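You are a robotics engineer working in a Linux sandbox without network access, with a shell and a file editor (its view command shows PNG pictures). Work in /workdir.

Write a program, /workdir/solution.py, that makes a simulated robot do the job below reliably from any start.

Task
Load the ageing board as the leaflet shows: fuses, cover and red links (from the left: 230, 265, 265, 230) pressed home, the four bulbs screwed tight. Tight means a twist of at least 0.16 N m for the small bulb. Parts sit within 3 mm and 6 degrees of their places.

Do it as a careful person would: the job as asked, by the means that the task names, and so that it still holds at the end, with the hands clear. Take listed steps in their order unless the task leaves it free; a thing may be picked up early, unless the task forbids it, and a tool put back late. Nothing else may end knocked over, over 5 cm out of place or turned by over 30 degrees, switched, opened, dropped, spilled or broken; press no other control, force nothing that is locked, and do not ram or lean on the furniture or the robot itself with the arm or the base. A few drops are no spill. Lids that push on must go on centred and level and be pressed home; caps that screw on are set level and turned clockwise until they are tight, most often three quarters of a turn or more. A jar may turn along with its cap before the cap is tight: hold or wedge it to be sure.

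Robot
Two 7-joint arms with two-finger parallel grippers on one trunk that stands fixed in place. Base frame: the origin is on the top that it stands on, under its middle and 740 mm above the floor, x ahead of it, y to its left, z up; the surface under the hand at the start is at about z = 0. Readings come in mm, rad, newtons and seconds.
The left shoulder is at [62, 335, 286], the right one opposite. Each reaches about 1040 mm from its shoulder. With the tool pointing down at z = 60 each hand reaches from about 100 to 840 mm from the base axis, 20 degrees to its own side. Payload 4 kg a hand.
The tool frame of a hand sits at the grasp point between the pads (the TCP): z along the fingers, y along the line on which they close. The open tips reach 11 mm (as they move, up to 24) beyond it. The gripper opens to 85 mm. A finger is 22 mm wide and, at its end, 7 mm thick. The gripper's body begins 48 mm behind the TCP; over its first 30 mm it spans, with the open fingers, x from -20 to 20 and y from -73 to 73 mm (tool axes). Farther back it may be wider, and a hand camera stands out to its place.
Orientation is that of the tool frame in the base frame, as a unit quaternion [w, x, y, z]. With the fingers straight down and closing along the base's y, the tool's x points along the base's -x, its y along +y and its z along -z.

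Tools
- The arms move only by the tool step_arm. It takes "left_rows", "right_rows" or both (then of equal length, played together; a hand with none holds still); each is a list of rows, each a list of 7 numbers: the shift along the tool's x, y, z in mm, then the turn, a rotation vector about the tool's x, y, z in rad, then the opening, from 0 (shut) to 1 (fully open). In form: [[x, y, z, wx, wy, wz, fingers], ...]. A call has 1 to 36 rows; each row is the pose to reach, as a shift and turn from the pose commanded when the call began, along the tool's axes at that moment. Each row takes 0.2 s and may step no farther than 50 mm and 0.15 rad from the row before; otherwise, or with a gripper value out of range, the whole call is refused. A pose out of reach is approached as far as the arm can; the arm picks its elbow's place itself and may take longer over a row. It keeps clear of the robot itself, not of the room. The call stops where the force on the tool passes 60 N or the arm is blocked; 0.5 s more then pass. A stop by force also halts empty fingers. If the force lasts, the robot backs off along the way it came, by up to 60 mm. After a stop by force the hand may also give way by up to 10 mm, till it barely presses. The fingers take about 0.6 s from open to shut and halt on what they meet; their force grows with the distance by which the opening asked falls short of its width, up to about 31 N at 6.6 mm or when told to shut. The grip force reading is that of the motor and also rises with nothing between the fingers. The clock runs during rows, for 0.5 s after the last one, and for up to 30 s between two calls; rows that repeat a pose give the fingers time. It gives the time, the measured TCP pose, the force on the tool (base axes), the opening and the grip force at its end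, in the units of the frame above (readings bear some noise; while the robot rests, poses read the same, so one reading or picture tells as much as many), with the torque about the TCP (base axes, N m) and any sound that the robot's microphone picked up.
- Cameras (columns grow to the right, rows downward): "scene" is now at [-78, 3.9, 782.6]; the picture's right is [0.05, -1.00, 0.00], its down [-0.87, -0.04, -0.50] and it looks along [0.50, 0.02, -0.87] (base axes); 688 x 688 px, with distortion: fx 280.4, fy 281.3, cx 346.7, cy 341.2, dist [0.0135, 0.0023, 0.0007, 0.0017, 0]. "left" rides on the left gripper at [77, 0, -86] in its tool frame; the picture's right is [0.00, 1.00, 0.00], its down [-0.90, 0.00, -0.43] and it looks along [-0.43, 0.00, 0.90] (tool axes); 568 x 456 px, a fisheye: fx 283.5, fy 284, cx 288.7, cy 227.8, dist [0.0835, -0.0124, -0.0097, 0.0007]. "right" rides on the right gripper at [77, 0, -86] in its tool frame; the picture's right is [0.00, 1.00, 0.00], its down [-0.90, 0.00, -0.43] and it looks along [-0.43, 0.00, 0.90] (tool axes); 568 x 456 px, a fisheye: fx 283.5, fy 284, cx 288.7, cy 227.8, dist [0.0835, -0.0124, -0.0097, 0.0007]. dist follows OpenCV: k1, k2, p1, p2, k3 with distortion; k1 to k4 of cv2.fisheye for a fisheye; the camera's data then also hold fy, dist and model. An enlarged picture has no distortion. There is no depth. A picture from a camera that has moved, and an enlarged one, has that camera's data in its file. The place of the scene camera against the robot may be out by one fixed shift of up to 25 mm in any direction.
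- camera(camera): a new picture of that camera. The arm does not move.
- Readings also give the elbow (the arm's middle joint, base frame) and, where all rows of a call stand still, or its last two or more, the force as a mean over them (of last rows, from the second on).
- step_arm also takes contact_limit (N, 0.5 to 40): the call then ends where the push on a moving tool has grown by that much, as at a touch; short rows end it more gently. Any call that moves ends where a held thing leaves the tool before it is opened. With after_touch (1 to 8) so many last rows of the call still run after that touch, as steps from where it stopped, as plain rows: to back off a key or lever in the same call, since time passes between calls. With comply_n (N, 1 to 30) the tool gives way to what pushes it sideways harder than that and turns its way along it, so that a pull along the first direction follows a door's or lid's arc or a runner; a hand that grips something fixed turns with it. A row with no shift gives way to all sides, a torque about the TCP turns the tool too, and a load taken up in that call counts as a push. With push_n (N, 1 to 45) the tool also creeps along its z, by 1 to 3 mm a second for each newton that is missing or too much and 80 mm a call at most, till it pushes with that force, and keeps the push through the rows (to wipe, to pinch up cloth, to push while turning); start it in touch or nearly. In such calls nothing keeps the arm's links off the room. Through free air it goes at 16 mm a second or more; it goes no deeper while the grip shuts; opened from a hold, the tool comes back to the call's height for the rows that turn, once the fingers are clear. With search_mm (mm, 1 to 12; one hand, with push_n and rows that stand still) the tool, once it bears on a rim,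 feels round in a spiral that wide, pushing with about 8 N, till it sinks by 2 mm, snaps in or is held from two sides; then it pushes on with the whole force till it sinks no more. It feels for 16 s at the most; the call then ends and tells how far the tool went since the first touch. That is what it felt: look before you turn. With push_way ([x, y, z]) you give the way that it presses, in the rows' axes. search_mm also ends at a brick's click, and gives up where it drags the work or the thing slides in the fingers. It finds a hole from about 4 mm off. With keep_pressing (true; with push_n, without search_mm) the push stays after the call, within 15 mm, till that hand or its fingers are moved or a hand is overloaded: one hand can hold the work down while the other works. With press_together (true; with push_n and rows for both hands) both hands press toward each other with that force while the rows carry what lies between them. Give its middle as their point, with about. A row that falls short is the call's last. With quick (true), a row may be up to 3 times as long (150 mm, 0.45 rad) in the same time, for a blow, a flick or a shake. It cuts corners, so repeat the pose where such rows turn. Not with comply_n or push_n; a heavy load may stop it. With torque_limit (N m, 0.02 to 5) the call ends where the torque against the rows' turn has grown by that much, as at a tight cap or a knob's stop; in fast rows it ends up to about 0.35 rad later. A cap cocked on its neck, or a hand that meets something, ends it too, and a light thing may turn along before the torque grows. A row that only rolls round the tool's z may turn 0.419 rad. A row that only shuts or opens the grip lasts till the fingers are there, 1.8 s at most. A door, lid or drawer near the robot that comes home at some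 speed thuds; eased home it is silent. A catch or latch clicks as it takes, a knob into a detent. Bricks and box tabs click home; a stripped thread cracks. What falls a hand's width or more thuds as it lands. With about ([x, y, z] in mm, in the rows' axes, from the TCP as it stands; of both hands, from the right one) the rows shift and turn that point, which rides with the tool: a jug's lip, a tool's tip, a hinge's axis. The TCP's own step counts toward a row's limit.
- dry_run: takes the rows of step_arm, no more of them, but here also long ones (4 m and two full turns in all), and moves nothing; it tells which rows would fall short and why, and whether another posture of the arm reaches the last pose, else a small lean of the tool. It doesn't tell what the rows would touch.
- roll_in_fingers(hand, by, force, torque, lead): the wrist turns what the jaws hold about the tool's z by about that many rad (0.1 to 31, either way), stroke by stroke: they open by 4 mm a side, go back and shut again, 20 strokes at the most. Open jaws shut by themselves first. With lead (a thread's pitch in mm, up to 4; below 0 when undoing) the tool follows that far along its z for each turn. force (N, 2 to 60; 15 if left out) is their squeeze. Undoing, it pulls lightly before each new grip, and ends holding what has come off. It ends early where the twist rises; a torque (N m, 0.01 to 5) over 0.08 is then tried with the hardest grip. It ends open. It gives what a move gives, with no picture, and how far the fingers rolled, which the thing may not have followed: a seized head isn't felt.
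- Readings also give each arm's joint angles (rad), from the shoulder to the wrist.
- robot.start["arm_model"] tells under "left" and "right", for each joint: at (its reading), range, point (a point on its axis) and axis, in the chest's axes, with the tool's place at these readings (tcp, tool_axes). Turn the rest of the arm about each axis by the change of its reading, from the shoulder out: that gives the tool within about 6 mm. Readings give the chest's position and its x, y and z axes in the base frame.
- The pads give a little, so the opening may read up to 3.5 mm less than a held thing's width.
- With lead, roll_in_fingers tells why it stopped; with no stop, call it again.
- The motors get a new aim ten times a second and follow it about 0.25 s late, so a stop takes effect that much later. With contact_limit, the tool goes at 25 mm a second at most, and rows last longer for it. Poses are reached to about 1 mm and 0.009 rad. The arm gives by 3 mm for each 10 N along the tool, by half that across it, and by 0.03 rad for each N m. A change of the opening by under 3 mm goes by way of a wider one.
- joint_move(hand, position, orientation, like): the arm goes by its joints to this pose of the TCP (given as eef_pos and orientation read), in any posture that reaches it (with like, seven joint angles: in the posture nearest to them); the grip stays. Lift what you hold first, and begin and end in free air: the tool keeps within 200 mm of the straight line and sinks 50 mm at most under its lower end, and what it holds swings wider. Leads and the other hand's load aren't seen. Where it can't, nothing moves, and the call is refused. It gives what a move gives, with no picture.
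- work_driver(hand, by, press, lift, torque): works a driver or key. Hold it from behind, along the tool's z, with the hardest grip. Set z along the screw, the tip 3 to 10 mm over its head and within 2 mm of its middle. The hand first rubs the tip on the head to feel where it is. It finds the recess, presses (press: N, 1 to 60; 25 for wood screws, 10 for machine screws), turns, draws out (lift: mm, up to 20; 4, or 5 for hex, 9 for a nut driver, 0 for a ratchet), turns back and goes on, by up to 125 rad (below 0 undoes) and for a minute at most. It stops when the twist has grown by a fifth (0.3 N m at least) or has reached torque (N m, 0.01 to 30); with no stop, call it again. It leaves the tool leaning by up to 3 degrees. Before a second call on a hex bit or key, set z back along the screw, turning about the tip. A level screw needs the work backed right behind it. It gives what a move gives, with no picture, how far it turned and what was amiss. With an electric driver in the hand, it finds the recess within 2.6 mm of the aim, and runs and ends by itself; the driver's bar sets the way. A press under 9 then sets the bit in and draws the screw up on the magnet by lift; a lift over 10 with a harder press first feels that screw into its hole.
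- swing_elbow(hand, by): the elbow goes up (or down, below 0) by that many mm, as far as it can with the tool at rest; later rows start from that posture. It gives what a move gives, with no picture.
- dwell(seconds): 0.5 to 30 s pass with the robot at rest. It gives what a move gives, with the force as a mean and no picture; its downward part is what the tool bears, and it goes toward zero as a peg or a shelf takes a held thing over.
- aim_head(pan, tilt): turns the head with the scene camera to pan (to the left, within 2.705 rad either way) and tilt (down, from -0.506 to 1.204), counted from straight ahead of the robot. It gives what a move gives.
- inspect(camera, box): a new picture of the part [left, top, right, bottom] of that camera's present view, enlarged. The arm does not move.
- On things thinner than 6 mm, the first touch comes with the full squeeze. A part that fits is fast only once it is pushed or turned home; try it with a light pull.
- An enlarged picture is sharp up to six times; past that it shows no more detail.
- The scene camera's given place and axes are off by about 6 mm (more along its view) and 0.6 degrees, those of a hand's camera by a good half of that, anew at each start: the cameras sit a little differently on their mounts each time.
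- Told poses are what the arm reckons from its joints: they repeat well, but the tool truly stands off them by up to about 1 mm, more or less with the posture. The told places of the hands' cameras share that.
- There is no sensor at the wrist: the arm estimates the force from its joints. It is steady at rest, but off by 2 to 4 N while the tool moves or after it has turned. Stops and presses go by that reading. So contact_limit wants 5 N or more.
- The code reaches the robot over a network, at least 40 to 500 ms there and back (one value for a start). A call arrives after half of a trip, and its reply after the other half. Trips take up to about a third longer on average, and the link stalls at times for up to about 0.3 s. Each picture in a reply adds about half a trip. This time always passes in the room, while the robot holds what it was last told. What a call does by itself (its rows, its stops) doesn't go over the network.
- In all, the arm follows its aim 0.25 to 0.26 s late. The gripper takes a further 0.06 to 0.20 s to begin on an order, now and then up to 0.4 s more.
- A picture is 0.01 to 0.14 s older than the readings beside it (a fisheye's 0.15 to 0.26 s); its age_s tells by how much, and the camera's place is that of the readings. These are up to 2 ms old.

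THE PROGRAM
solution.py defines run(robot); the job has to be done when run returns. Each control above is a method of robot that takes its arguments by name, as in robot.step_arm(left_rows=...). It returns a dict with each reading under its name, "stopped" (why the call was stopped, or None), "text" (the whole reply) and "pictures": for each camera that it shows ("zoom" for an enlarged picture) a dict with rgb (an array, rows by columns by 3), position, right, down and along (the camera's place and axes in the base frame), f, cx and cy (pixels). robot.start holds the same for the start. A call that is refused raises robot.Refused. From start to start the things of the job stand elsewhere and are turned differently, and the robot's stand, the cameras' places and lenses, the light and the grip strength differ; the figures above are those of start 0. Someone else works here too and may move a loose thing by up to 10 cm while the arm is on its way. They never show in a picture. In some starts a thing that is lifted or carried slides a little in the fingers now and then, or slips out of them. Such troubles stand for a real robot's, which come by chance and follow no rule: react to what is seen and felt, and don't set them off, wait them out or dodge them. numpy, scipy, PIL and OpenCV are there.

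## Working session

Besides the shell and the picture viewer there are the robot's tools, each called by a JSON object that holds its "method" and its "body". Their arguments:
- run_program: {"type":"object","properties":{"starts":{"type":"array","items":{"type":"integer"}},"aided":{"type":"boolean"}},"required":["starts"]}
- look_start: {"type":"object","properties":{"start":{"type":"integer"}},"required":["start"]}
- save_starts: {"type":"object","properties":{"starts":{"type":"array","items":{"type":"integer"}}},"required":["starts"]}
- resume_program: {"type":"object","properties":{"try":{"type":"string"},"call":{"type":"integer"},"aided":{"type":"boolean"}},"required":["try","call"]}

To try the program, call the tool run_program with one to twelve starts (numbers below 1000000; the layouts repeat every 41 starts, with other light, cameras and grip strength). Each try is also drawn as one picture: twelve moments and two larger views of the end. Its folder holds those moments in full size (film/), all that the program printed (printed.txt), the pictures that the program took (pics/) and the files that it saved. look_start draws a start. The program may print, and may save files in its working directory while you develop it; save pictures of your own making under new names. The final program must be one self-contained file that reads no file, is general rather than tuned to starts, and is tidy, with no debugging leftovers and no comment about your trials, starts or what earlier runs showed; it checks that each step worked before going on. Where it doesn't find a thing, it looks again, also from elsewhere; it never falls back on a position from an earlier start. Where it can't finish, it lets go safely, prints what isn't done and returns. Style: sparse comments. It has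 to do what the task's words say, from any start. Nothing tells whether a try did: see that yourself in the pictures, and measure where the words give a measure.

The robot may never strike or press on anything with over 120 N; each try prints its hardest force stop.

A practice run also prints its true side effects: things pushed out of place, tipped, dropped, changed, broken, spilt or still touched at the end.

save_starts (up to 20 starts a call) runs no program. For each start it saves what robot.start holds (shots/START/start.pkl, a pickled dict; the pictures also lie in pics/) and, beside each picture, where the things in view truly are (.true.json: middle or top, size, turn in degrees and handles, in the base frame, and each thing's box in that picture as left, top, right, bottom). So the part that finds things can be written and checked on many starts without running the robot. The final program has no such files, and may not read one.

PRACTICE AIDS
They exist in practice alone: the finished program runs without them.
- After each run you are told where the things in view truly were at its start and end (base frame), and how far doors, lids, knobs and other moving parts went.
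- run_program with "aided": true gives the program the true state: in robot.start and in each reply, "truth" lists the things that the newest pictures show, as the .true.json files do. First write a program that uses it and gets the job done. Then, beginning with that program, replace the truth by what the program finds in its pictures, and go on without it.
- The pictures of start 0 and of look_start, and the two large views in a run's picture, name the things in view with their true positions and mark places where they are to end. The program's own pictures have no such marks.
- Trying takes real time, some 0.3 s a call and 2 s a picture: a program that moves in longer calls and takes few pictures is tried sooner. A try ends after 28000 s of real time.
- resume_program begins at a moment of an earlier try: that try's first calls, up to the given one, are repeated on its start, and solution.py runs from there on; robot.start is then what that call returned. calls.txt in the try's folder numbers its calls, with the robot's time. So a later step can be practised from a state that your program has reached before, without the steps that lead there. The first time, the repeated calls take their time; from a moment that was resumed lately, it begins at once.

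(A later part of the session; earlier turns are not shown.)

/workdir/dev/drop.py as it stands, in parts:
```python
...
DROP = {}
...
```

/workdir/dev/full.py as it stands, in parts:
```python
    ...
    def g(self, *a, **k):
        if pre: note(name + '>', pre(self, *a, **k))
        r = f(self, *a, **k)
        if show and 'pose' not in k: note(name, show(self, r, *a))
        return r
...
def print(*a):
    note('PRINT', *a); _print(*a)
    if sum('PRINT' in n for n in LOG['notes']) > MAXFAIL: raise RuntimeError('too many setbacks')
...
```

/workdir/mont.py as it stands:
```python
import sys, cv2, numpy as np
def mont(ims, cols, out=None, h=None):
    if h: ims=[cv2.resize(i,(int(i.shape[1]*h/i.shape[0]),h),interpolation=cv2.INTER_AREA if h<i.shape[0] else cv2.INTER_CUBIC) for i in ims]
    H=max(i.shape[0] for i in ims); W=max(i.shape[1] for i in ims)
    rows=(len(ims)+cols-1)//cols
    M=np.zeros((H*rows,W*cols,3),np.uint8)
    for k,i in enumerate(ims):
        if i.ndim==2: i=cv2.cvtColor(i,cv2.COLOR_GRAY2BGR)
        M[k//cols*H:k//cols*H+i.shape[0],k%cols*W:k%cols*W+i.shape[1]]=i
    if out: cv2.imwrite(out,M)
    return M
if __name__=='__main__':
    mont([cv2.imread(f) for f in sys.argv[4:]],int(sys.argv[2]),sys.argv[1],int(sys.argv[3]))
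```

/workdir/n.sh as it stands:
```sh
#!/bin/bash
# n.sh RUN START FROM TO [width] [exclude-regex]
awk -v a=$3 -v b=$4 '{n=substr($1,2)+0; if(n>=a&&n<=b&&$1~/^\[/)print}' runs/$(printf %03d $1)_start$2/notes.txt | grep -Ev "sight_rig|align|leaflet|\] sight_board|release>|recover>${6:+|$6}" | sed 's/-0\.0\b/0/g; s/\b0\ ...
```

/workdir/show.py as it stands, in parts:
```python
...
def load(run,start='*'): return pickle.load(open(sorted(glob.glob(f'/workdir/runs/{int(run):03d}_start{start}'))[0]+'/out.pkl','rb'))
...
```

{"method": "run_program", "body": {"starts": [33,37,75,61,66,101,102,103,104,105,106,108]}}

```text
start 33: the program ran to its end; ended at 1478 s after 449 calls; force stops 0; side effects: none; picture: runs/019_start33/film.png
truly, at the start (base frame, mm): cartridge fuse middle [168.0, 309.0, 5.0], turned 29.0 degrees; cartridge fuse middle [190.0, 78.0, 5.0], turned -55.0 degrees; cartridge fuse middle [366.0, 203.0, 11.0], turned -21.0 degrees; cartridge fuse middle [363.0, 129.0, 11.0], turned 144.0 degrees; red link plug middle [453.0, 549.0, 19.0], turned -3.0 degrees; red link plug middle [126.0, 431.0, 19.0], turned -120.0 degrees; red link plug middle [427.0, 151.0, 19.0], turned -107.0 degrees; red link plug middle [423.0, 313.0, 19.0], turned -7.0 degrees; small bulb middle [114.0, 826.0, 43.0], turned -5.0 degrees; small bulb middle [124.0, 721.0, 43.0], turned -157.0 degrees; small bulb middle [332.0, 790.0, 49.0], turned 10.0 degrees; small bulb middle [290.0, 690.0, 28.0], turned -16.0 degrees; clear fuse cover middle [331.0, 892.0, 20.0], turned -2.0 degrees; yellow lead middle [345.0, -131.0, 3.0]; yellow plug middle [365.0, -236.0, 7.0], turned -2.0 degrees; yellow plug middle [325.0, -236.0, 7.0], turned 0.0 degrees
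truly, at the end (base frame, mm): cartridge fuse middle [295.0, 351.0, 46.0], turned 90.0 degrees; cartridge fuse middle [295.0, 510.0, 46.0], turned 90.0 degrees; cartridge fuse middle [295.0, 430.0, 46.0], turned -90.0 degrees; cartridge fuse middle [295.0, 590.0, 46.0], turned 90.0 degrees; red link plug middle [237.0, 600.0, 52.0], turned 90.0 degrees; red link plug middle [237.0, 420.0, 52.0], turned -90.0 degrees; red link plug middle [237.0, 500.0, 52.0], turned 90.0 degrees; red link plug middle [237.0, 360.0, 52.0], turned -90.0 degrees; small bulb middle [357.0, 350.0, 81.0], turned 100.0 degrees; small bulb middle [357.0, 510.0, 81.0], turned -20.0 degrees; small bulb middle [357.0, 590.0, 81.0], turned -167.0 degrees; small bulb middle [357.0, 430.0, 81.0], turned 141.0 degrees; clear fuse cover middle [295.0, 470.0, 52.0], turned 90.0 degrees
fuse: DROPPED
fuse: the fingers met something
fuse: it does not go home
fuse: the fingers met something
the board is loaded

start 37: the program ran to its end; ended at 1166 s after 378 calls; force stops 0; side effects: none; picture: runs/019_start37/film.png
truly, at the start (base frame, mm): cartridge fuse middle [298.0, 103.0, 11.0], turned -89.0 degrees; cartridge fuse middle [243.0, 21.0, 11.0], turned 95.0 degrees; cartridge fuse middle [512.0, 78.0, 5.0], turned 122.0 degrees; cartridge fuse middle [343.0, -20.0, 5.0], turned 128.0 degrees; red link plug middle [152.0, 358.0, 19.0], turned 76.0 degrees; red link plug middle [63.0, 191.0, 19.0], turned -20.0 degrees; red link plug middle [117.0, 10.0, 19.0], turned 29.0 degrees; red link plug middle [232.0, -56.0, 19.0], turned 156.0 degrees; small bulb middle [66.0, 609.0, 43.0], turned -86.0 degrees; small bulb middle [198.0, 592.0, 20.0], turned -168.0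 degrees; small bulb middle [332.0, 690.0, 49.0], turned 10.0 degrees; small bulb middle [354.0, 562.0, 43.0], turned 146.0 degrees; clear fuse cover middle [197.0, 784.0, 20.0], turned -7.0 degrees; yellow lead middle [345.0, -231.0, 3.0]; ageing leaflet middle [624.0, 386.0, 133.0], turned -91.0 degrees; yellow plug middle [365.0, -336.0, 7.0], turned -1.0 degrees
truly, at the end (base frame, mm): cartridge fuse middle [295.0, 250.0, 46.0], turned -90.0 degrees; cartridge fuse middle [295.0, 491.0, 46.0], turned -90.0 degrees; cartridge fuse middle [295.0, 330.0, 46.0], turned 90.0 degrees; cartridge fuse middle [295.0, 410.0, 46.0], turned 90.0 degrees; red link plug middle [237.0, 260.0, 52.0], turned -90.0 degrees; red link plug middle [237.0, 320.0, 52.0], turned -90.0 degrees; red link plug middle [237.0, 401.0, 52.0], turned 90.0 degrees; red link plug middle [237.0, 500.0, 52.0], turned -90.0 degrees; small bulb middle [357.0, 330.0, 81.0], turned 10.0 degrees; small bulb middle [357.0, 490.0, 81.0], turned 44.0 degrees; small bulb middle [357.0, 410.0, 81.0], turned 124.0 degrees; small bulb middle [357.0, 250.0, 81.0], turned -117.0 degrees; clear fuse cover middle [295.0, 370.0, 52.0], turned -90.0 degrees
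the board is loaded

start 75: the program ran to its end; ended at 1192 s after 349 calls; force stops 0; side effects: none; picture: runs/019_start75/film.png
truly, at the start (base frame, mm): cartridge fuse middle [310.0, -267.0, 5.0], turned 43.0 degrees; cartridge fuse middle [311.0, -477.0, 5.0], turned 20.0 degrees; cartridge fuse middle [393.0, -343.0, 5.0], turned -47.0 degrees; cartridge fuse middle [388.0, -398.0, 5.0], turned 120.0 degrees; red link plug middle [359.0, -222.0, 19.0], turned 115.0 degrees; red link plug middle [22.0, -237.0, 19.0], turned 179.0 degrees; red link plug middle [335.0, -365.0, 25.0], turned -91.0 degrees; red link plug middle [143.0, -482.0, 19.0], turned -8.0 degrees; small bulb middle [198.0, 240.0, 49.0], turned -90.0 degrees; small bulb middle [59.0, 217.0, 43.0], turned -177.0 degrees; small bulb middle [385.0, 255.0, 43.0], turned -180.0 degrees; small bulb middle [251.0, 136.0, 30.0], turned 120.0 degrees; clear fuse cover middle [312.0, 345.0, 20.0], turned 4.0 degrees; ageing leaflet middle [561.0, -157.0, 133.0], turned -89.0 degrees
truly, at the end (base frame, mm): cartridge fuse middle [245.0, -121.0, 46.0], turned 90.0 degrees; cartridge fuse middle [245.0, -40.0, 46.0], turned 90.0 degrees; cartridge fuse middle [245.0, 41.0, 46.0], turned -90.0 degrees; cartridge fuse middle [245.0, -200.0, 46.0], turned 90.0 degrees; red link plug middle [359.0, -222.0, 19.0], turned 115.0 degrees; red link plug middle [22.0, -237.0, 19.0], turned 179.0 degrees; red link plug middle [335.0, -365.0, 25.0], turned -91.0 degrees; red link plug middle [143.0, -482.0, 19.0], turned -8.0 degrees; small bulb middle [198.0, 240.0, 49.0], turned -90.0 degrees; small bulb middle [59.0, 217.0, 43.0], turned -177.0 degrees; small bulb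 middle [385.0, 255.0, 43.0], turned -180.0 degrees; small bulb middle [251.0, 136.0, 30.0], turned 120.0 degrees; clear fuse cover middle [440.0, 465.0, 19.0], turned -168.0 degrees; ageing leaflet middle [561.0, -157.0, 133.0], turned -89.0 degrees
truly, parts that move: brown carton right top flap turns from 90 (shut) to 0 (open) degrees: -0 at the start, -0 to -0 on the way, -0 at the end; brown carton right wall turns from 90 (shut) to 0 (open) degrees: 2 at the start, 2 to 2 on the way, 2 at the end; brown carton back wall turns from 90 (shut) to 0 (open) degrees: 178 at the start, 178 to 178 on the way, 178 at the end
cover: it is not where it was
cover: DROPPED
cover: it is not where it was
cover: DROPPED
cover: none is found

start 61: the program ran to its end; ended at 1553 s after 499 calls; force stops 0; side effects: ag link4 is still touched; picture: runs/019_start61/film.png
truly, at the start (base frame, mm): cartridge fuse middle [375.0, -193.0, 5.0], turned 2.0 degrees; cartridge fuse middle [232.0, -418.0, 5.0], turned -64.0 degrees; cartridge fuse middle [379.0, -299.0, 5.0], turned -55.0 degrees; cartridge fuse middle [471.0, -256.0, 5.0], turned -25.0 degrees; red link plug middle [259.0, -304.0, 13.0], turned 57.0 degrees; red link plug middle [297.0, -452.0, 19.0], turned -13.0 degrees; red link plug middle [125.0, 18.0, 19.0], turned 90.0 degrees; red link plug middle [11.0, -163.0, 19.0], turned -172.0 degrees; small bulb middle [198.0, 290.0, 49.0], turned -90.0 degrees; small bulb middle [71.0, 127.0, 43.0], turned -145.0 degrees; small bulb middle [282.0, 290.0, 49.0], turned 10.0 degrees; small bulb middle [288.0, 159.0, 43.0], turned 13.0 degrees; clear fuse cover middle [365.0, 441.0, 20.0], turned 20.0 degrees; ageing leaflet middle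 [463.0, 77.0, 133.0], turned -87.0 degrees
truly, at the end (base frame, mm): cartridge fuse middle [245.0, 91.0, 46.0], turned 90.0 degrees; cartridge fuse middle [245.0, -149.0, 46.0], turned -90.0 degrees; cartridge fuse middle [245.0, 11.0, 46.0], turned -90.0 degrees; cartridge fuse middle [245.0, -69.0, 46.0], turned -90.0 degrees; red link plug middle [187.0, 99.0, 52.0], turned -90.0 degrees; red link plug middle [187.0, -79.0, 52.0], turned 90.0 degrees; red link plug middle [-13.0, -182.0, 7.0], turned 91.0 degrees; red link plug middle [185.0, 0.0, 66.0], turned 90.0 degrees; small bulb middle [198.0, 290.0, 49.0], turned -90.0 degrees; small bulb middle [71.0, 127.0, 43.0], turned -145.0 degrees; small bulb middle [282.0, 290.0, 49.0], turned 10.0 degrees; small bulb middle [288.0, 159.0, 43.0], turned 13.0 degrees; clear fuse cover middle [245.0, -30.0, 52.0], turned -90.0 degrees; ageing leaflet middle [463.0, 77.0, 133.0], turned -87.0 degrees
truly, parts that move: brown carton right bottom flap turns from 90 (shut) to 0 (open) degrees: -0 at the start, -0 to -0 on the way, -0 at the end; brown carton right wall turns from 90 (shut) to 0 (open) degrees: 2 at the start, 2 to 2 on the way, 2 at the end
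link: it slipped out of the fingers
link: no hand can get at it
link: it slipped out of the fingers
link: DROPPED
link: DROPPED
link: DROPPED
link: DROPPED
link: it is not where it was
link: there is no clear way
link: there is no clear way
link: DROPPED
link: there is no clear way

start 66: the program ran to its end; ended at 1454 s after 493 calls; force stops 0; side effects: none; picture: runs/019_start66/film.png
truly, at the start (base frame, mm): cartridge fuse middle [341.0, -246.0, 11.0], turned 139.0 degrees; cartridge fuse middle [291.0, -381.0, 10.0], turned 108.0 degrees; cartridge fuse middle [413.0, -243.0, 5.0], turned -75.0 degrees; cartridge fuse middle [482.0, -409.0, 5.0], turned 2.0 degrees; red link plug middle [324.0, -452.0, 19.0], turned 131.0 degrees; red link plug middle [117.0, -244.0, 19.0], turned 69.0 degrees; red link plug middle [361.0, -281.0, 18.0], turned 13.0 degrees; red link plug middle [430.0, -129.0, 7.0], turned 108.0 degrees; small bulb middle [42.0, 216.0, 43.0], turned -179.0 degrees; small bulb middle [152.0, 169.0, 43.0], turned 20.0 degrees; small bulb middle [247.0, 290.0, 49.0], turned -81.0 degrees; small bulb middle [235.0, 165.0, 21.0], turned -111.0 degrees; clear fuse cover middle [385.0, 397.0, 20.0], turned 6.0 degrees; ageing leaflet middle [571.0, -150.0, 133.0], turned -92.0 degrees; yellow lead middle [345.0, -631.0, 3.0]
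truly, at the end (base frame, mm): cartridge fuse middle [295.0, -71.0, 46.0], turned -90.0 degrees; cartridge fuse middle [295.0, 11.0, 46.0], turned -90.0 degrees; cartridge fuse middle [295.0, 91.0, 46.0], turned -90.0 degrees; cartridge fuse middle [295.0, -151.0, 46.0], turned -90.0 degrees; red link plug middle [237.0, 1.0, 52.0], turned -90.0 degrees; red link plug middle [237.0, -80.0, 52.0], turned 90.0 degrees; red link plug middle [237.0, 99.0, 52.0], turned 90.0 degrees; red link plug middle [466.0, 74.0, 7.0], turned -23.0 degrees; small bulb middle [42.0, 216.0, 43.0], turned -179.0 degrees; small bulb middle [152.0, 169.0, 43.0], turned 20.0 degrees; small bulb middle [247.0, 290.0, 49.0], turned -81.0 degrees; small bulb middle [235.0, 165.0, 21.0], turned -111.0 degrees; clear fuse cover middle [295.0, -30.0, 52.0], turned -90.0 degrees; ageing leaflet middle [571.0, -151.0, 133.0], turned -92.0 degrees
fuse: DROPPED
link: DROPPED
link: there is no clear way
link: no hand can get at it
link: there is no clear way
link: the grip is not right
link: there is no clear way
link: there is no clear way
link: there is no clear way
link: DROPPED

start 101: the program ran to its end; ended at 1310 s after 413 calls; force stops 0; side effects: ag link1 is still touched; picture: runs/019_start101/film.png
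truly, at the start (base frame, mm): cartridge fuse middle [351.0, -113.0, 5.0], turned -156.0 degrees; cartridge fuse middle [299.0, -280.0, 11.0], turned 92.0 degrees; cartridge fuse middle [495.0, -189.0, 5.0], turned 163.0 degrees; cartridge fuse middle [463.0, -245.0, 5.0], turned -46.0 degrees; red link plug middle [287.0, -131.0, 9.0], turned 170.0 degrees; red link plug middle [405.0, -120.0, 19.0], turned 80.0 degrees; red link plug middle [244.0, -348.0, 19.0], turned -102.0 degrees; red link plug middle [177.0, 42.0, 19.0], turned 173.0 degrees; small bulb middle [135.0, 443.0, 43.0], turned -110.0 degrees; small bulb middle [248.0, 310.0, 49.0], turned -40.0 degrees; small bulb middle [332.0, 429.0, 43.0], turned -95.0 degrees; small bulb middle [332.0, 310.0, 49.0], turned 60.0 degrees; clear fuse cover middle [426.0, 529.0, 20.0], turned -78.0 degrees; ageing leaflet middle [549.0, 71.0, 133.0], turned -91.0 degrees
truly, at the end (base frame, mm): cartridge fuse middle [295.0, 191.0, 46.0], turned -90.0 degrees; cartridge fuse middle [295.0, -49.0, 46.0], turned 90.0 degrees; cartridge fuse middle [295.0, 30.0, 46.0], turned -90.0 degrees; cartridge fuse middle [295.0, 111.0, 46.0], turned -90.0 degrees; red link plug middle [237.0, 20.0, 52.0], turned -90.0 degrees; red link plug middle [237.0, -40.0, 52.0], turned 90.0 degrees; red link plug middle [225.0, -242.0, 26.0], turned 89.0 degrees; red link plug middle [177.0, 42.0, 19.0], turned 173.0 degrees; small bulb middle [135.0, 443.0, 43.0], turned -110.0 degrees; small bulb middle [248.0, 310.0, 49.0], turned -40.0 degrees; small bulb middle [332.0, 429.0, 43.0], turned -95.0 degrees; small bulb middle [332.0, 310.0, 49.0], turned 60.0 degrees; clear fuse cover middle [295.0, 70.0, 52.0], turned 90.0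 degrees; ageing leaflet middle [549.0, 71.0, 133.0], turned -91.0 degrees
fuse: DROPPED
fuse: no hand can get at it
link: the grip is not right
link: DROPPED
link: DROPPED
link: DROPPED

start 102: the program ran to its end; ended at 1213 s after 303 calls; force stops 0; side effects: none; picture: runs/019_start102/film.png
truly, at the start (base frame, mm): cartridge fuse middle [375.0, -193.0, 5.0], turned 2.0 degrees; cartridge fuse middle [232.0, -418.0, 5.0], turned -64.0 degrees; cartridge fuse middle [379.0, -299.0, 5.0], turned -55.0 degrees; cartridge fuse middle [471.0, -256.0, 5.0], turned -25.0 degrees; red link plug middle [259.0, -304.0, 13.0], turned 57.0 degrees; red link plug middle [297.0, -452.0, 19.0], turned -13.0 degrees; red link plug middle [125.0, 18.0, 19.0], turned 90.0 degrees; red link plug middle [11.0, -163.0, 19.0], turned -172.0 degrees; small bulb middle [198.0, 290.0, 49.0], turned -90.0 degrees; small bulb middle [71.0, 127.0, 43.0], turned -145.0 degrees; small bulb middle [282.0, 290.0, 49.0], turned 10.0 degrees; small bulb middle [288.0, 159.0, 43.0], turned 13.0 degrees; clear fuse cover middle [365.0, 441.0, 20.0], turned 20.0 degrees; ageing leaflet middle [463.0, 77.0, 133.0], turned -87.0 degrees
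truly, at the end (base frame, mm): cartridge fuse middle [245.0, 10.0, 46.0], turned 90.0 degrees; cartridge fuse middle [245.0, -149.0, 46.0], turned -90.0 degrees; cartridge fuse middle [245.0, 91.0, 46.0], turned -90.0 degrees; cartridge fuse middle [245.0, -69.0, 46.0], turned -90.0 degrees; red link plug middle [259.0, -304.0, 13.0], turned 57.0 degrees; red link plug middle [297.0, -452.0, 19.0], turned -13.0 degrees; red link plug middle [125.0, 18.0, 19.0], turned 90.0 degrees; red link plug middle [11.0, -163.0, 19.0], turned -172.0 degrees; small bulb middle [198.0, 290.0, 49.0], turned -90.0 degrees; small bulb middle [71.0, 127.0, 43.0], turned -145.0 degrees; small bulb middle [282.0, 290.0, 49.0], turned 10.0 degrees; small bulb middle [288.0, 159.0, 43.0], turned 13.0 degrees; clear fuse cover middle [517.0, 343.0, 18.0], turned -9.0 degrees; yellow lead middle [295.0, -631.0, 3.0]; yellow plug middle [315.0, -736.0, 7.0], turned -1.0 degrees; yellow plug middle [275.0, -736.0, 7.0], turned 0.0 degrees
fuse: DROPPED
fuse: DROPPED
cover: DROPPED
could not look at [396. -60.   9.]: there is no clear way
could not look at [395.  90.   9.]: there is no clear way
cover: none is found

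start 103: the program ran to its end; ended at 1449 s after 465 calls; force stops 0; side effects: none; picture: runs/019_start103/film.png
truly, at the start (base frame, mm): cartridge fuse middle [288.0, -284.0, 9.0], turned 82.0 degrees; cartridge fuse middle [226.0, -489.0, 5.0], turned 18.0 degrees; cartridge fuse middle [348.0, -258.0, 5.0], turned -11.0 degrees; cartridge fuse middle [448.0, -263.0, 5.0], turned -118.0 degrees; red link plug middle [255.0, -513.0, 19.0], turned -83.0 degrees; red link plug middle [199.0, -306.0, 25.0], turned 103.0 degrees; red link plug middle [549.0, -337.0, 19.0], turned -140.0 degrees; red link plug middle [92.0, -135.0, 19.0], turned -117.0 degrees; small bulb middle [146.0, 281.0, 43.0], turned -161.0 degrees; small bulb middle [186.0, 112.0, 43.0], turned -144.0 degrees; small bulb middle [365.0, 293.0, 43.0], turned 93.0 degrees; small bulb middle [282.0, 160.0, 49.0], turned 60.0 degrees; clear fuse cover middle [314.0, 389.0, 20.0], turned -173.0 degrees; ageing leaflet middle [502.0, 29.0, 133.0], turned -95.0 degrees
truly, at the end (base frame, mm): cartridge fuse middle [245.0, -41.0, 46.0], turned 90.0 degrees; cartridge fuse middle [245.0, -119.0, 46.0], turned 90.0 degrees; cartridge fuse middle [245.0, 40.0, 46.0], turned 90.0 degrees; cartridge fuse middle [245.0, -201.0, 46.0], turned 90.0 degrees; red link plug middle [187.0, -49.0, 52.0], turned 90.0 degrees; red link plug middle [187.0, -129.0, 53.0], turned 90.0 degrees; red link plug middle [187.0, 50.0, 52.0], turned -90.0 degrees; red link plug middle [187.0, -190.0, 53.0], turned -90.0 degrees; small bulb middle [307.0, -200.0, 81.0], turned -104.0 degrees; small bulb middle [307.0, -120.0, 81.0], turned 97.0 degrees; small bulb middle [307.0, 40.0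, 81.0], turned -123.0 degrees; small bulb middle [307.0, -40.0, 81.0], turned -76.0 degrees; clear fuse cover middle [245.0, -80.0, 52.0], turned 90.0 degrees
truly, parts that move: brown carton right bottom flap turns from 90 (shut) to 0 (open) degrees: -0 at the start, -0 to -0 on the way, -0 at the end; brown carton right wall turns from 90 (shut) to 0 (open) degrees: 2 at the start, 2 to 2 on the way, 2 at the end; brown carton right top flap turns from 90 (shut) to 0 (open) degrees: -0 at the start, -0 to -0 on the way, -0 at the end; brown carton back bottom flap turns from 90 (shut) to 0 (open) degrees: 0 at the start, 0 to 0 on the way, 0 at the end
fuse: DROPPED
fuse: DROPPED
bulb: it is not where it was
bulb: DROPPED
bulb: DROPPED
the board is loaded

start 104: the program ran to its end; ended at 1221 s after 373 calls; force stops 0; side effects: none; picture: runs/019_start104/film.png
truly, at the start (base frame, mm): cartridge fuse middle [314.0, -291.0, 11.0], turned -77.0 degrees; cartridge fuse middle [171.0, -442.0, 5.0], turned -121.0 degrees; cartridge fuse middle [430.0, -296.0, 5.0], turned 72.0 degrees; cartridge fuse middle [355.0, -295.0, 11.0], turned -101.0 degrees; red link plug middle [181.0, -167.0, 19.0], turned -69.0 degrees; red link plug middle [524.0, -287.0, 19.0], turned -97.0 degrees; red link plug middle [176.0, -33.0, 7.0], turned 33.0 degrees; red link plug middle [95.0, -65.0, 19.0], turned 3.0 degrees; small bulb middle [87.0, 230.0, 43.0], turned 81.0 degrees; small bulb middle [161.0, 172.0, 43.0], turned 8.0 degrees; small bulb middle [339.0, 243.0, 49.0], turned 160.0 degrees; small bulb middle [345.0, 159.0, 43.0], turned -28.0 degrees; clear fuse cover middle [399.0, 422.0, 20.0], turned -167.0 degrees; ageing leaflet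 middle [581.0, -8.0, 133.0], turned -103.0 degrees
truly, at the end (base frame, mm): cartridge fuse middle [295.0, -69.0, 46.0], turned -90.0 degrees; cartridge fuse middle [295.0, -149.0, 46.0], turned -90.0 degrees; cartridge fuse middle [295.0, 91.0, 46.0], turned 90.0 degrees; cartridge fuse middle [295.0, 11.0, 46.0], turned -90.0 degrees; red link plug middle [181.0, -167.0, 19.0], turned -69.0 degrees; red link plug middle [524.0, -287.0, 19.0], turned -97.0 degrees; red link plug middle [176.0, -33.0, 7.0], turned 33.0 degrees; red link plug middle [95.0, -65.0, 19.0], turned 3.0 degrees; small bulb middle [87.0, 230.0, 43.0], turned 81.0 degrees; small bulb middle [161.0, 172.0, 43.0], turned 8.0 degrees; small bulb middle [339.0, 243.0, 49.0], turned 160.0 degrees; small bulb middle [345.0, 159.0, 43.0], turned -28.0 degrees; clear fuse cover middle [369.0, 507.0, 20.0], turned -1.0 degrees; ageing leaflet middle [581.0, -8.0, 133.0], turned -103.0 degrees
fuse: DROPPED
cover: DROPPED
cover: DROPPED
cover: DROPPED
cover: DROPPED
cover: DROPPED
cover: it slipped out of the fingers

start 105: the program ran to its end; ended at 1139 s after 317 calls; force stops 0; side effects: none; picture: runs/019_start105/film.png
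truly, at the start (base frame, mm): cartridge fuse middle [284.0, -171.0, 8.0], turned 92.0 degrees; cartridge fuse middle [317.0, -230.0, 11.0], turned 33.0 degrees; cartridge fuse middle [417.0, -180.0, 5.0], turned -147.0 degrees; cartridge fuse middle [464.0, -235.0, 5.0], turned 134.0 degrees; red link plug middle [410.0, -1.0, 19.0], turned -120.0 degrees; red link plug middle [68.0, -243.0, 19.0], turned -67.0 degrees; red link plug middle [348.0, -167.0, 19.0], turned 73.0 degrees; red link plug middle [119.0, -153.0, 19.0], turned 73.0 degrees; small bulb middle [101.0, 174.0, 43.0], turned 117.0 degrees; small bulb middle [248.0, 260.0, 49.0], turned -40.0 degrees; small bulb middle [287.0, 341.0, 49.0], turned 9.0 degrees; small bulb middle [332.0, 260.0, 49.0], turned 60.0 degrees; clear fuse cover middle [370.0, 434.0, 20.0], turned -178.0 degrees; ageing leaflet middle [571.0, 88.0, 133.0], turned -86.0 degrees
truly, at the end (base frame, mm): cartridge fuse middle [295.0, 59.0, 46.0], turned 90.0 degrees; cartridge fuse middle [295.0, -21.0, 46.0], turned 90.0 degrees; cartridge fuse middle [295.0, -101.0, 46.0], turned 90.0 degrees; cartridge fuse middle [295.0, 141.0, 46.0], turned -90.0 degrees; red link plug middle [237.0, -90.0, 52.0], turned -90.0 degrees; red link plug middle [68.0, -243.0, 19.0], turned -67.0 degrees; red link plug middle [237.0, 51.0, 52.0], turned 90.0 degrees; red link plug middle [119.0, -153.0, 19.0], turned 73.0 degrees; small bulb middle [101.0, 174.0, 43.0], turned 117.0 degrees; small bulb middle [248.0, 260.0, 49.0], turned -40.0 degrees; small bulb middle [287.0, 341.0, 49.0], turned 9.0 degrees; small bulb middle [332.0, 260.0, 49.0], turned 60.0 degrees; clear fuse cover middle [295.0, 20.0, 52.0], turned 90.0 degrees
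truly, parts that move: brown carton right bottom flap turns from 90 (shut) to 0 (open) degrees: -0 at the start, -0 to -0 on the way, -0 at the end
fuse: no hand can get at it

start 106: the program ran to its end; ended at 1404 s after 482 calls; force stops 0; side effects: none; picture: runs/019_start106/film.png
truly, at the start (base frame, mm): cartridge fuse middle [237.0, 16.0, 10.0], turned -124.0 degrees; cartridge fuse middle [256.0, -63.0, 11.0], turned 110.0 degrees; cartridge fuse middle [321.0, 7.0, 13.0], turned 99.0 degrees; cartridge fuse middle [396.0, -66.0, 5.0], turned 111.0 degrees; red link plug middle [70.0, 131.0, 19.0], turned 142.0 degrees; red link plug middle [389.0, 31.0, 19.0], turned 143.0 degrees; red link plug middle [363.0, 156.0, 19.0], turned -85.0 degrees; red link plug middle [237.0, -145.0, 15.0], turned 150.0 degrees; small bulb middle [74.0, 548.0, 43.0], turned -66.0 degrees; small bulb middle [219.0, 511.0, 49.0], turned -85.0 degrees; small bulb middle [251.0, 586.0, 23.0], turned -105.0 degrees; small bulb middle [285.0, 409.0, 43.0], turned -71.0 degrees; clear fuse cover middle [366.0, 647.0, 20.0], turned -7.0 degrees; ageing leaflet middle [527.0, 111.0, 133.0], turned -89.0 degrees
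truly, at the end (base frame, mm): cartridge fuse middle [245.0, 100.0, 46.0], turned -90.0 degrees; cartridge fuse middle [245.0, 261.0, 46.0], turned 90.0 degrees; cartridge fuse middle [245.0, 181.0, 46.0], turned 90.0 degrees; cartridge fuse middle [245.0, 340.0, 46.0], turned 90.0 degrees; red link plug middle [279.0, 200.0, 51.0], turned 60.0 degrees; red link plug middle [187.0, 171.0, 52.0], turned 90.0 degrees; red link plug middle [187.0, 251.0, 52.0], turned 90.0 degrees; red link plug middle [187.0, 110.0, 52.0], turned -90.0 degrees; small bulb middle [74.0, 548.0, 43.0], turned -66.0 degrees; small bulb middle [219.0, 511.0, 49.0], turned -85.0 degrees; small bulb middle [251.0, 586.0, 23.0], turned -105.0 degrees; small bulb middle [285.0, 409.0, 43.0], turned -71.0 degrees; clear fuse cover middle [245.0, 220.0, 52.0], turned -90.0 degrees; ageing leaflet middle [527.0, 111.0, 133.0], turned -89.0 degrees
cover: DROPPED
cover: DROPPED
link: DROPPED
link: DROPPED
link: no hand can get at it
link: DROPPED
link: no hand can get at it
link: DROPPED

start 108: the program ran to its end; ended at 1231 s after 284 calls; force stops 0; side effects: none; picture: runs/019_start108/film.png
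truly, at the start (base frame, mm): cartridge fuse middle [212.0, -306.0, 11.0], turned 85.0 degrees; cartridge fuse middle [262.0, -331.0, 11.0], turned -98.0 degrees; cartridge fuse middle [327.0, -282.0, 5.0], turned -168.0 degrees; cartridge fuse middle [452.0, -361.0, 5.0], turned 41.0 degrees; red link plug middle [109.0, -31.0, 19.0], turned 108.0 degrees; red link plug middle [256.0, -510.0, 19.0], turned 144.0 degrees; red link plug middle [389.0, -292.0, 19.0], turned -71.0 degrees; red link plug middle [347.0, -330.0, 12.0], turned 167.0 degrees; small bulb middle [44.0, 177.0, 43.0], turned -30.0 degrees; small bulb middle [80.0, 66.0, 43.0], turned 47.0 degrees; small bulb middle [239.0, 240.0, 49.0], turned 107.0 degrees; small bulb middle [208.0, 119.0, 20.0], turned 92.0 degrees; clear fuse cover middle [288.0, 325.0, 20.0], turned 0.0 degrees; ageing leaflet middle [516.0, -29.0, 133.0], turned -99.0 degrees; yellow lead middle [295.0, -681.0, 3.0]
truly, at the end (base frame, mm): cartridge fuse middle [245.0, -41.0, 46.0], turned 90.0 degrees; cartridge fuse middle [245.0, -121.0, 46.0], turned -90.0 degrees; cartridge fuse middle [245.0, 41.0, 46.0], turned -90.0 degrees; cartridge fuse middle [245.0, -200.0, 46.0], turned 90.0 degrees; red link plug middle [109.0, -31.0, 19.0], turned 108.0 degrees; red link plug middle [256.0, -510.0, 19.0], turned 144.0 degrees; red link plug middle [389.0, -292.0, 19.0], turned -71.0 degrees; red link plug middle [347.0, -330.0, 12.0], turned 167.0 degrees; small bulb middle [44.0, 177.0, 43.0], turned -30.0 degrees; small bulb middle [80.0, 66.0, 43.0], turned 47.0 degrees; small bulb middle [239.0, 240.0, 49.0], turned 107.0 degrees; small bulb middle [208.0, 119.0, 20.0], turned 92.0 degrees; clear fuse cover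 middle [416.0, 50.0, 20.0], turned 81.0 degrees; ageing leaflet middle [517.0, -29.0, 133.0], turned -99.0 degrees
truly, parts that move: brown carton right wall turns from 90 (shut) to 0 (open) degrees: 2 at the start, 2 to 2 on the way, 2 at the end; brown carton back wall turns from 90 (shut) to 0 (open) degrees: 178 at the start, 178 to 178 on the way, 178 at the end
fuse: DROPPED
cover: DROPPED
cover: none is found
```

```bash
cd /workdir; for s in 33 37 75 61 66 101 102 103 104 105 106 108; do echo -n "$s: "; tail -3 runs/019_start$s/notes.txt | tr '\n' ' ' | cut -c1-160; echo; done
```

```text
33: [447 v96]   fit sits [0.  0.1 0.1] 0.2 [0.93] [449 v96] PRINT the board is loaded [449 v96] wall 2172 cpu 213 

37: [376 v89]   fit sits [0.1 0.2 0.2] 0.2 [0.96] [378 v89] PRINT the board is loaded [378 v89] wall 1719 cpu 161 

75: RuntimeError: too long  [349 v102] wall 3007 cpu 608 

61: RuntimeError: too long  [499 v98] wall 3003 cpu 453 

66: RuntimeError: too long  [493 v98] wall 3041 cpu 528 

101: RuntimeError: too long  [413 v103] wall 3003 cpu 569 

102: RuntimeError: too long  [303 v108] wall 3008 cpu 641 

103: [464 v100]   fit sits [0.2 0.3 0.1] 0.2 [0.96] [465 v100] PRINT the board is loaded [465 v100] wall 2291 cpu 275 

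104: RuntimeError: too long  [373 v105] wall 3009 cpu 579 

105: RuntimeError: too long  [317 v98] wall 3003 cpu 606 

106: RuntimeError: too long  [482 v101] wall 3027 cpu 563 

108: RuntimeError: too long  [284 v99] wall 3012 cpu 630 
```

```bash
cd /workdir && cat > cpu.py <<'E'
from show import *
for a in sys.argv[1:]:
    L=load(*a.split(':')); c=np.array([x['cpu'] for x in L['calls']]); d=np.diff(c); N={}
    for n in L['notes']:
        N.setdefault(int(n[1:].split()[0]),[]).append(n.split('] ',1)[1].split()[0])
    tot={}
    for i,t in enumerate(d):
        k=[x for x in ('plan_staging','record','plan_seating','sight_rig') if x in N.get(i+1,[])]; k=k[0] if k else 'other'; e=tot.setdefault(k,[0,0,0]); e[0]+=t; e[1]+=1; e[2]=max(e[2],t)
    print(a,{k:np.round(v).astype(int).tolist() for k,v in tot.items()})
E
python3 cpu.py 19:{33,37,75,61,66,101,102,103,104,105,106,108} 18:{32,35,38}; grep -E "examine|record|survey|PRINT" runs/019_start105/notes.txt | sed 's/\(\[[-0-9. ,]*\), [-0-9.]*, [-0-9.]*, [-0-9.]*\]/\1]/g; s/\.[0-9]\([],]\)/\1/g; s/, / /g' | cut -c1-200
```

```text
19:33 {'other': [31, 413, 3], 'sight_rig': [12, 7, 3], 'record': [116, 19, 15], 'plan_seating': [6, 7, 3], 'plan_staging': [47, 2, 25]}
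19:37 {'other': [24, 344, 4], 'sight_rig': [12, 7, 3], 'record': [121, 22, 13], 'plan_seating': [3, 4, 1]}
19:75 {'other': [22, 285, 3], 'sight_rig': [16, 7, 4], 'record': [398, 50, 45], 'plan_seating': [1, 1, 1], 'plan_staging': [172, 5, 71]}
19:61 {'other': [60, 455, 6], 'sight_rig': [14, 7, 3], 'record': [76, 17, 10], 'plan_seating': [2, 3, 2], 'plan_staging': [299, 16, 39]}
19:66 {'other': [68, 454, 10], 'sight_rig': [15, 7, 4], 'record': [88, 15, 17], 'plan_staging': [356, 14, 35], 'plan_seating': [0, 2, 0]}
19:101 {'other': [31, 359, 3], 'sight_rig': [17, 7, 4], 'record': [297, 34, 43], 'plan_staging': [221, 8, 55], 'plan_seating': [1, 4, 0]}
19:102 {'other': [32, 225, 4], 'sight_rig': [17, 7, 4], 'record': [590, 68, 28], 'plan_seating': [0, 2, 0]}
19:103 {'other': [40, 428, 4], 'sight_rig': [15, 7, 3], 'record': [143, 21, 23], 'plan_seating': [2, 6, 1], 'plan_staging': [74, 2, 41]}
19:104 {'other': [17, 312, 2], 'sight_rig': [16, 7, 4], 'record': [364, 42, 46], 'plan_seating': [4, 2, 3], 'plan_staging': [178, 9, 22]}
19:105 {'other': [27, 259, 3], 'sight_rig': [16, 7, 4], 'record': [488, 45, 42], 'plan_seating': [5, 3, 5], 'plan_staging': [69, 2, 52]}
19:106 {'other': [46, 440, 4], 'sight_rig': [15, 7, 3], 'record': [200, 20, 46], 'plan_seating': [6, 3, 3], 'plan_staging': [295, 11, 46]}
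19:108 {'other': [28, 210, 3], 'sight_rig': [17, 7, 4], 'record': [583, 64, 33], 'plan_seating': [2, 2, 1]}
18:32 {'other': [30, 385, 2], 'sight_rig': [15, 7, 3], 'record': [87, 18, 11], 'plan_seating': [1, 4, 0], 'plan_staging': [24, 2, 16]}
18:35 {'other': [41, 373, 5], 'sight_rig': [13, 7, 3], 'record': [120, 21, 20], 'plan_seating': [5, 4, 4], 'plan_staging': [37, 1, 37]}
18:38 {'other': [29, 387, 4], 'sight_rig': [13, 7, 3], 'record': [65, 17, 7], 'plan_staging': [60, 2, 36], 'plan_seating': [2, 5, 1]}
[11 v4] survey> 
[14 v6] record link[348 -167 26] 0.97; link[409 -0 26] 0.95; link[118 -154 26] 1.00; link[68 -244 26] 1.00; fuse[314 -228 15] 0.80; fuse[285 -171 5] 0.90; fuse[416 -179 5] 0.71; fuse[463 -233 5] 0.72
[15 v7] record link[348 -167 26] 1.00; link[408 -0 26] 1.00; link[118 -154 26] 1.00; fuse[416 -179 5] 0.83; bulb[246 261 61] 1.00; bulb[328 260 66] 0.98
[16 v8] record cover[365 434 33] 1.00; bulb[282 341 67] 0.92
[17 v9] record fuse[319 -231 6] 0.85; fuse[285 -171 5] 0.93; fuse[464 -233 5] 0.75
[18 v10] record link[347 -167 26] 1.00; link[408 -0 26] 1.00; bulb[326 259 70] 1.00
[19 v11] record cover[365 434 33] 1.00; bulb[331 262 62] 1.00
[22 v12] record link[118 -153 26] 1.00; link[407 1 26] 1.00; bulb[98 173 61] 0.96; bulb[244 260 67] 1.00; bulb[281 341 67] 0.96
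[22 v12] examine> fuse[285 -171 5] 0.93
[26 v14] record link[346 -166 26] 1.00S; fuse[282 -170 7] 0.89S; fuse[415 -178 5] 0.83S
[99 v27] examine> fuse[319 -231 6] 0.85
[104 v29] record link[348 -167 26] 0.99S; fuse[317 -230 11] 0.81S
[125 v33] survey> 
[128 v35] record link[409 -0 26] 1.00; link[68 -244 26] 1.00; fuse[464 -233 5] 0.74
[129 v36] record link[408 -0 26] 1.00; link[116 -153 31] 1.00; bulb[247 262 60] 1.00
[130 v37] record cover[365 434 33] 1.00
[131 v38] record fuse[289 -20 53] 1.00; fuse[285 -98 62] 1.00
[132 v39] record link[408 -0 26] 1.00; fuse[288 58 53] 1.00; fuse[285 -98 63] 1.00
[133 v40] record cover[365 434 33] 1.00; bulb[328 260 67] 1.00
[133 v40] examine> fuse[289 -20 53] 1.00
[139 v42] record link[410 -1 26] 0.97S
[141 v43] record link[410 -1 26] 0.98S; fuse[295 58 46] 0.90S
[141 v43] PRINT fuse: no hand can get at it
[142 v43] examine> fuse[295 58 46] 0.90
[146 v45] record link[410 -1 26] 1.00S
[148 v46] record link[410 -1 26] 1.00S
[148 v46] survey> 
[152 v48] record link[68 -244 26] 1.00; fuse[464 -233 5] 0.71
[153 v49] record fuse[282 -98 68] 0.86
[154 v50] record cover[365 434 33] 1.00
[155 v51] record fuse[289 -20 53] 1.00; fuse[464 -233 5] 0.68
[156 v52] record fuse[282 -98 68] 0.87
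[157 v53] record cover[365 434 33] 1.00; bulb[282 341 67] 0.96
[157 v53] examine> fuse[289 -20 53] 1.00
[162 v55] record link[410 -1 26] 0.97S
[164 v56] record link[410 -1 26] 0.98S
[169 v57] record bulb[-74 342 26] 0.75; bulb[97 173 65] 1.00; bulb[246 261 64] 1.00; bulb[336 264 60] 1.00; bulb[313 -59 60] 0.66
[171 v58] record cover[367 435 33] 1.00; bulb[247 260 62] 1.00
[173 v59] record 
[177 v60] record fuse[287 -102 50] 0.74; bulb[-75 -379 22] 0.73
[177 v60] examine> fuse[287 -102 50] 0.74
[181 v62] record link[347 -167 26] 0.98S
[183 v63] record link[347 -167 26] 0.99S
[185 v64] record link[74 -232 31] 0.97; link[119 -152 26] 1.00; cover[371 434 33] 1.00; bulb[332 258 63] 1.00; bulb[360 88 63] 0.67; bulb[-62 211 24] 0.67; bulb[-20 395 47] 0.77; bulb[102 173 61] 1.00
[187 v65] record fuse[307 -97 63] 0.90
[187 v65] examine> fuse[307 -97 63] 0.90
[191 v67] record link[347 -168 26] 0.96S
[193 v68] record link[347 -168 26] 0.98S
[195 v69] record link[120 -151 26] 1.00; cover[371 434 33] 1.00; cover[302 159 63] 0.88; bulb[-51 195 26] 0.76; bulb[-47 120 24] 0.78
[197 v70] record cover[369 433 33] 1.00
[202 v71] record fuse[465 -231 11] 0.81
[202 v71] examine> fuse[465 -231 11] 0.81
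[206 v73] record fuse[462 -234 5] 0.88S
[218 v74] examine> cover[302 159 63] 0.88
[223 v76] record bulb[329 260 66] 0.98S; bulb[245 259 67] 0.98S
[225 v77] record bulb[329 260 66] 0.96S; bulb[245 259 67] 0.98S
[225 v77] examine> fuse[444 -310 3] 0.88
[229 v79] record fuse[445 -310 5] 0.75S
[231 v80] record fuse[445 -311 5] 0.77S
[253 v84] examine> cover[369 433 33] 1.00
[260 v86] record cover[370 433 33] 1.00S; bulb[287 340 67] 0.88S
[307 v95] examine> link[68 -244 26] 1.00
[312 v97] record link[118 -152 26] 1.00S; link[68 -242 26] 1.00S
```

```bash
cd /workdir && cat > g.sh <<'E'
#!/bin/bash
# g.sh RUN START FROM TO PATTERN [width]
./n.sh $1 $2 $3 $4 400 | grep -E "${5:-examine|record|survey|PRINT|plan_|DROP |TRAVEL}" | sed 's/\([0-9]\)\.[0-9]\([] ]\)/\1\2/g' | cut -c1-${6:-150}
E
chmod +x g.sh; for s in 102 108; do echo == $s; ./g.sh 19 $s 100 999 "examine|record.*cover|survey|PRINT|DROP " 130; done
```

```text
== 102
[131 v33] survey> 
[136 v37] record fuse[238 89 59 -0 14 -175] 1.00; cover[364 441 33 0 0 -69] 1.00; bulb[69 126 65 0 0 52] 0.98
[139 v40] record fuse[234 87 68 0 0 -179] 0.87; cover[364 441 33 0 0 110] 1.00; bulb[284 292 62 0 0 -133] 1.00
[139 v40] examine> fuse[238 89 59 -0 14 -175] 1.00
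[150 v44] record link[271 -301 9 108 -32 108] 1.00; link[11 -168 31 0 0 94] 1.00; fuse[234 -416 5 0 0 25] 0.81; cover[224 -134 65 
[150 v44] examine> fuse[234 -416 5 0 0 25] 0.81
[177 v50] examine> cover[364 441 33 0 0 110] 1.00
[189 v55] record cover[364 441 33 0 0 110] 1.00S
[197 v56] DROP cover [507 297 360 179 -18 0]
[199 v56] PRINT cover: DROPPED
[200 v56] examine> cover[507 298 33 0 0 0] 1.00
[207 v59] survey> 
[216 v66] examine> fuse[236 -145 63 0 0 -0] 0.95
[223 v69] survey> 
[245 v82] PRINT could not look at [396. -60. 9.]: there is no clear way
[245 v82] PRINT could not look at [395. 90. 9.]: there is no clear way
[265 v90] PRINT cover: none is found
[266 v90] survey> 
[277 v98] record link[299 -451 26 0 0 77] 1.00; link[4 -159 24 -15 5 5] 1.00; cover[237 -190 51 10 135 -25] 0.71; cover[236 41 51 
[277 v98] examine> cover[237 -190 51 10 135 -25] 0.71
== 108
[113 v31] examine> fuse[453 -362 5 0 0 -50] 0.82
[143 v38] examine> cover[288 325 33 0 0 90] 1.00
[148 v40] record cover[287 325 33 0 0 -89] 1.00S; bulb[238 239 67 0 0 -25] 0.83S
[157 v41] DROP cover [327 32 419 -128 -125 0]
[159 v41] PRINT cover: DROPPED
[160 v41] examine> cover[327 32 33 0 0 0] 1.00
[167 v44] survey> 
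[172 v47] record link[108 -31 26 0 0 18] 1.00; fuse[237 39 63 0 0 180] 1.00; fuse[237 -40 63 0 0 179] 1.00; fuse[237 -118 63 3 0 1
[175 v50] record link[107 -31 31 0 0 -161] 1.00; fuse[237 -40 63 0 0 -179] 1.00; fuse[236 39 64 0 0 -180] 0.98; fuse[237 -118 63 0
[176 v51] examine> cover[401 50 21 -132 12 113] 0.96
[182 v54] survey> 
[237 v77] PRINT cover: none is found
[238 v77] survey> 
[243 v80] record link[107 -31 31 0 0 -161] 1.00; fuse[237 -195 63 0 0 -179] 0.98; fuse[237 -41 63 -7 0 -3] 1.00; fuse[236 -118 63 
[246 v83] record link[107 -31 31 0 0 18] 1.00; fuse[234 -40 68 0 0 -179] 0.88; fuse[234 38 69 0 0 0] 0.85; fuse[237 -118 63 0 0 -0
[247 v84] examine> cover[401 50 20 -132 7 112] 0.96
```

```bash
cd /workdir && for s in 75 104; do echo == $s; ./g.sh 19 $s 150 999 "examine|record.*cover|survey|PRINT|DROP |plan_st|plan_seating [lr]" 400 | sed 's/link[^;]*; //g; s/fuse[^;]*; //g; s/; bulb.*//' | cut -c1-110; done
```

```text
== 75
[169 v42] examine> cover[312 344 33 0 0 94] 1.00
[174 v44] record cover[311 345 33 0 0 93] 1.00S
[174 v44] plan_seating left cost 0 g0 w10 open 26 lean 10,10 to [245. -80. 65.]
[179 v45] PRINT cover: it is not where it was
[180 v45] examine> cover[311 345 33 0 0 93] 1.00
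[185 v47] record cover[364 305 33 0 0 -87] 0.99S
[185 v47] plan_seating left cost 1 g1 w44 open 60 lean 0,0 to [245. -80. 65.]
[193 v48] DROP cover [276 -49 149 -179 13 -0]
[195 v48] PRINT cover: DROPPED
[196 v48] examine> cover[276 -49 33 0 0 0] 1.00
[201 v50] record cover[206 -37 41 -171 1 53] 0.92S
[201 v50] plan_staging left cost 25 g1 w46 open 62 lean 1,40 to [458. 308. 19.]
[204 v51] PRINT cover: it is not where it was
[205 v51] examine> cover[206 -37 41 -171 1 53] 0.92
[212 v54] record cover[205 -39 40 171 -1 -54] 0.66S
[212 v54] plan_staging left cost 25 g1 w46 open 62 lean 2,40 to [458. 308. 19.]
[224 v55] examine> cover[458 307 19 80 80 -61] 0.66
[229 v57] record cover[458 303 8 102 102 -40] 1.00S
[229 v57] plan_staging left cost 28 g1 w46 open 62 lean 9,40 to [458. 308. 19.]
[240 v58] examine> cover[458 308 18 80 80 -61] 1.00
[245 v60] record cover[457 300 8 102 101 -40] 1.00S
[245 v60] plan_staging left cost 28 g1 w46 open 62 lean 9,40 to [458. 308. 19.]
[256 v61] examine> cover[458 308 18 80 81 -61] 1.00
[261 v63] record cover[457 301 8 102 102 -40] 1.00S
[261 v63] plan_staging left cost 28 g1 w46 open 62 lean 9,40 to [458. 308. 19.]
[270 v64] DROP cover [445 436 71 178 17 0]
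[272 v64] PRINT cover: DROPPED
[273 v64] examine> cover[447 425 33 0 0 0] 1.00
[281 v67] survey> 
[289 v74] survey> 
[302 v83] record cover[237 -3 51 0 103 -27] 0.67
[302 v83] examine> cover[237 -3 51 0 103 -27] 0.67
[343 v100] PRINT cover: none is found
[344 v100] examine> fuse[249 -201 53 0 0 -179] 0.98
== 104
[159 v48] survey> 
[164 v52] record cover[399 421 33 0 0 103] 1.00
[167 v55] record cover[399 421 33 0 0 103] 1.00
[167 v55] examine> cover[399 421 33 0 0 103] 1.00
[179 v60] record cover[398 422 33 0 0 103] 1.00S
[179 v60] plan_seating left cost 0 g0 w10 open 26 lean 0,0 to [295. -30. 65.]
[187 v61] DROP cover [431 295 190 177 -25 0]
[189 v61] PRINT cover: DROPPED
[190 v61] examine> cover[431 294 33 0 0 0] 1.00
[195 v63] record cover[452 364 8 -74 119 29] 0.95S
[195 v63] plan_staging left cost 18 g1 w46 open 62 lean 9,40 to [446. 360. 19.]
[208 v64] examine> cover[445 359 18 80 80 -60] 0.95
[213 v66] record cover[435 353 9 99 99 -43] 0.61S
[215 v67] record cover[445 353 8 102 102 -40] 0.98S
[215 v67] plan_staging left cost 9 g1 w46 open 62 lean 9,40 to [506. 360. 19.]
[223 v68] DROP cover [477 372 69 151 -0 -3]
[225 v68] PRINT cover: DROPPED
[226 v68] examine> cover[476 346 33 0 0 0] 1.00
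[231 v70] record cover[484 345 8 -100 103 39] 0.90S
[231 v70] plan_staging left cost 17 g1 w46 open 62 lean 9,40 to [446. 360. 19.]
[240 v71] DROP cover [445 390 128 -0 168 -61]
[242 v71] PRINT cover: DROPPED
[243 v71] examine> cover[444 359 33 0 0 0] 1.00
[248 v73] record cover[451 356 19 -69 69 69] 1.00S
[248 v73] plan_staging left cost 10 g1 w44 open 68 lean 48,42 to [506. 360. 33.]
[257 v74] DROP cover [473 372 82 127 100 -28]
[259 v74] PRINT cover: DROPPED
[260 v74] examine> cover[470 360 33 0 0 0] 1.00
[265 v76] record cover[477 389 8 -88 111 34] 1.00S
[265 v76] plan_staging left cost 18 g1 w46 open 62 lean 8,40 to [446. 360. 19.]
[275 v77] DROP cover [473 373 98 -169 24 -1]
[277 v77] PRINT cover: DROPPED
[278 v77] examine> cover[478 388 33 0 0 0] 1.00
[283 v79] record cover[475 381 8 -86 112 34] 1.00S
[283 v79] plan_staging left cost 17 g1 w46 open 62 lean 9,40 to [446. 360. 19.]
[297 v80] examine> cover[444 360 18 80 81 -61] 1.00
[302 v82] record cover[444 354 8 102 102 -40] 0.98S
[302 v82] plan_staging left cost 9 g1 w46 open 62 lean 9,40 to [506. 360. 19.]
[313 v83] examine> cover[505 359 18 81 81 -61] 0.98
[318 v85] record cover[505 353 8 102 102 -40] 0.99S
[318 v85] plan_staging left cost 11 g1 w46 open 62 lean 9,40 to [446. 360. 19.]
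[330 v86] examine> cover[445 360 18 80 81 -60] 0.99
[335 v88] record cover[445 354 8 102 102 -40] 1.00S
[335 v88] plan_staging left cost 9 g1 w46 open 62 lean 9,40 to [506. 360. 19.]
[342 v89] PRINT cover: it slipped out of the fingers
[343 v89] examine> cover[445 353 8 101 102 -40] 1.00
[350 v92] survey> 
[364 v101] record cover[291 -19 57 -127 -23 105] 0.63; cover[291 -101 51 3 83 11] 0.77
[364 v101] examine> cover[291 -101 51 3 83 11] 0.77
```

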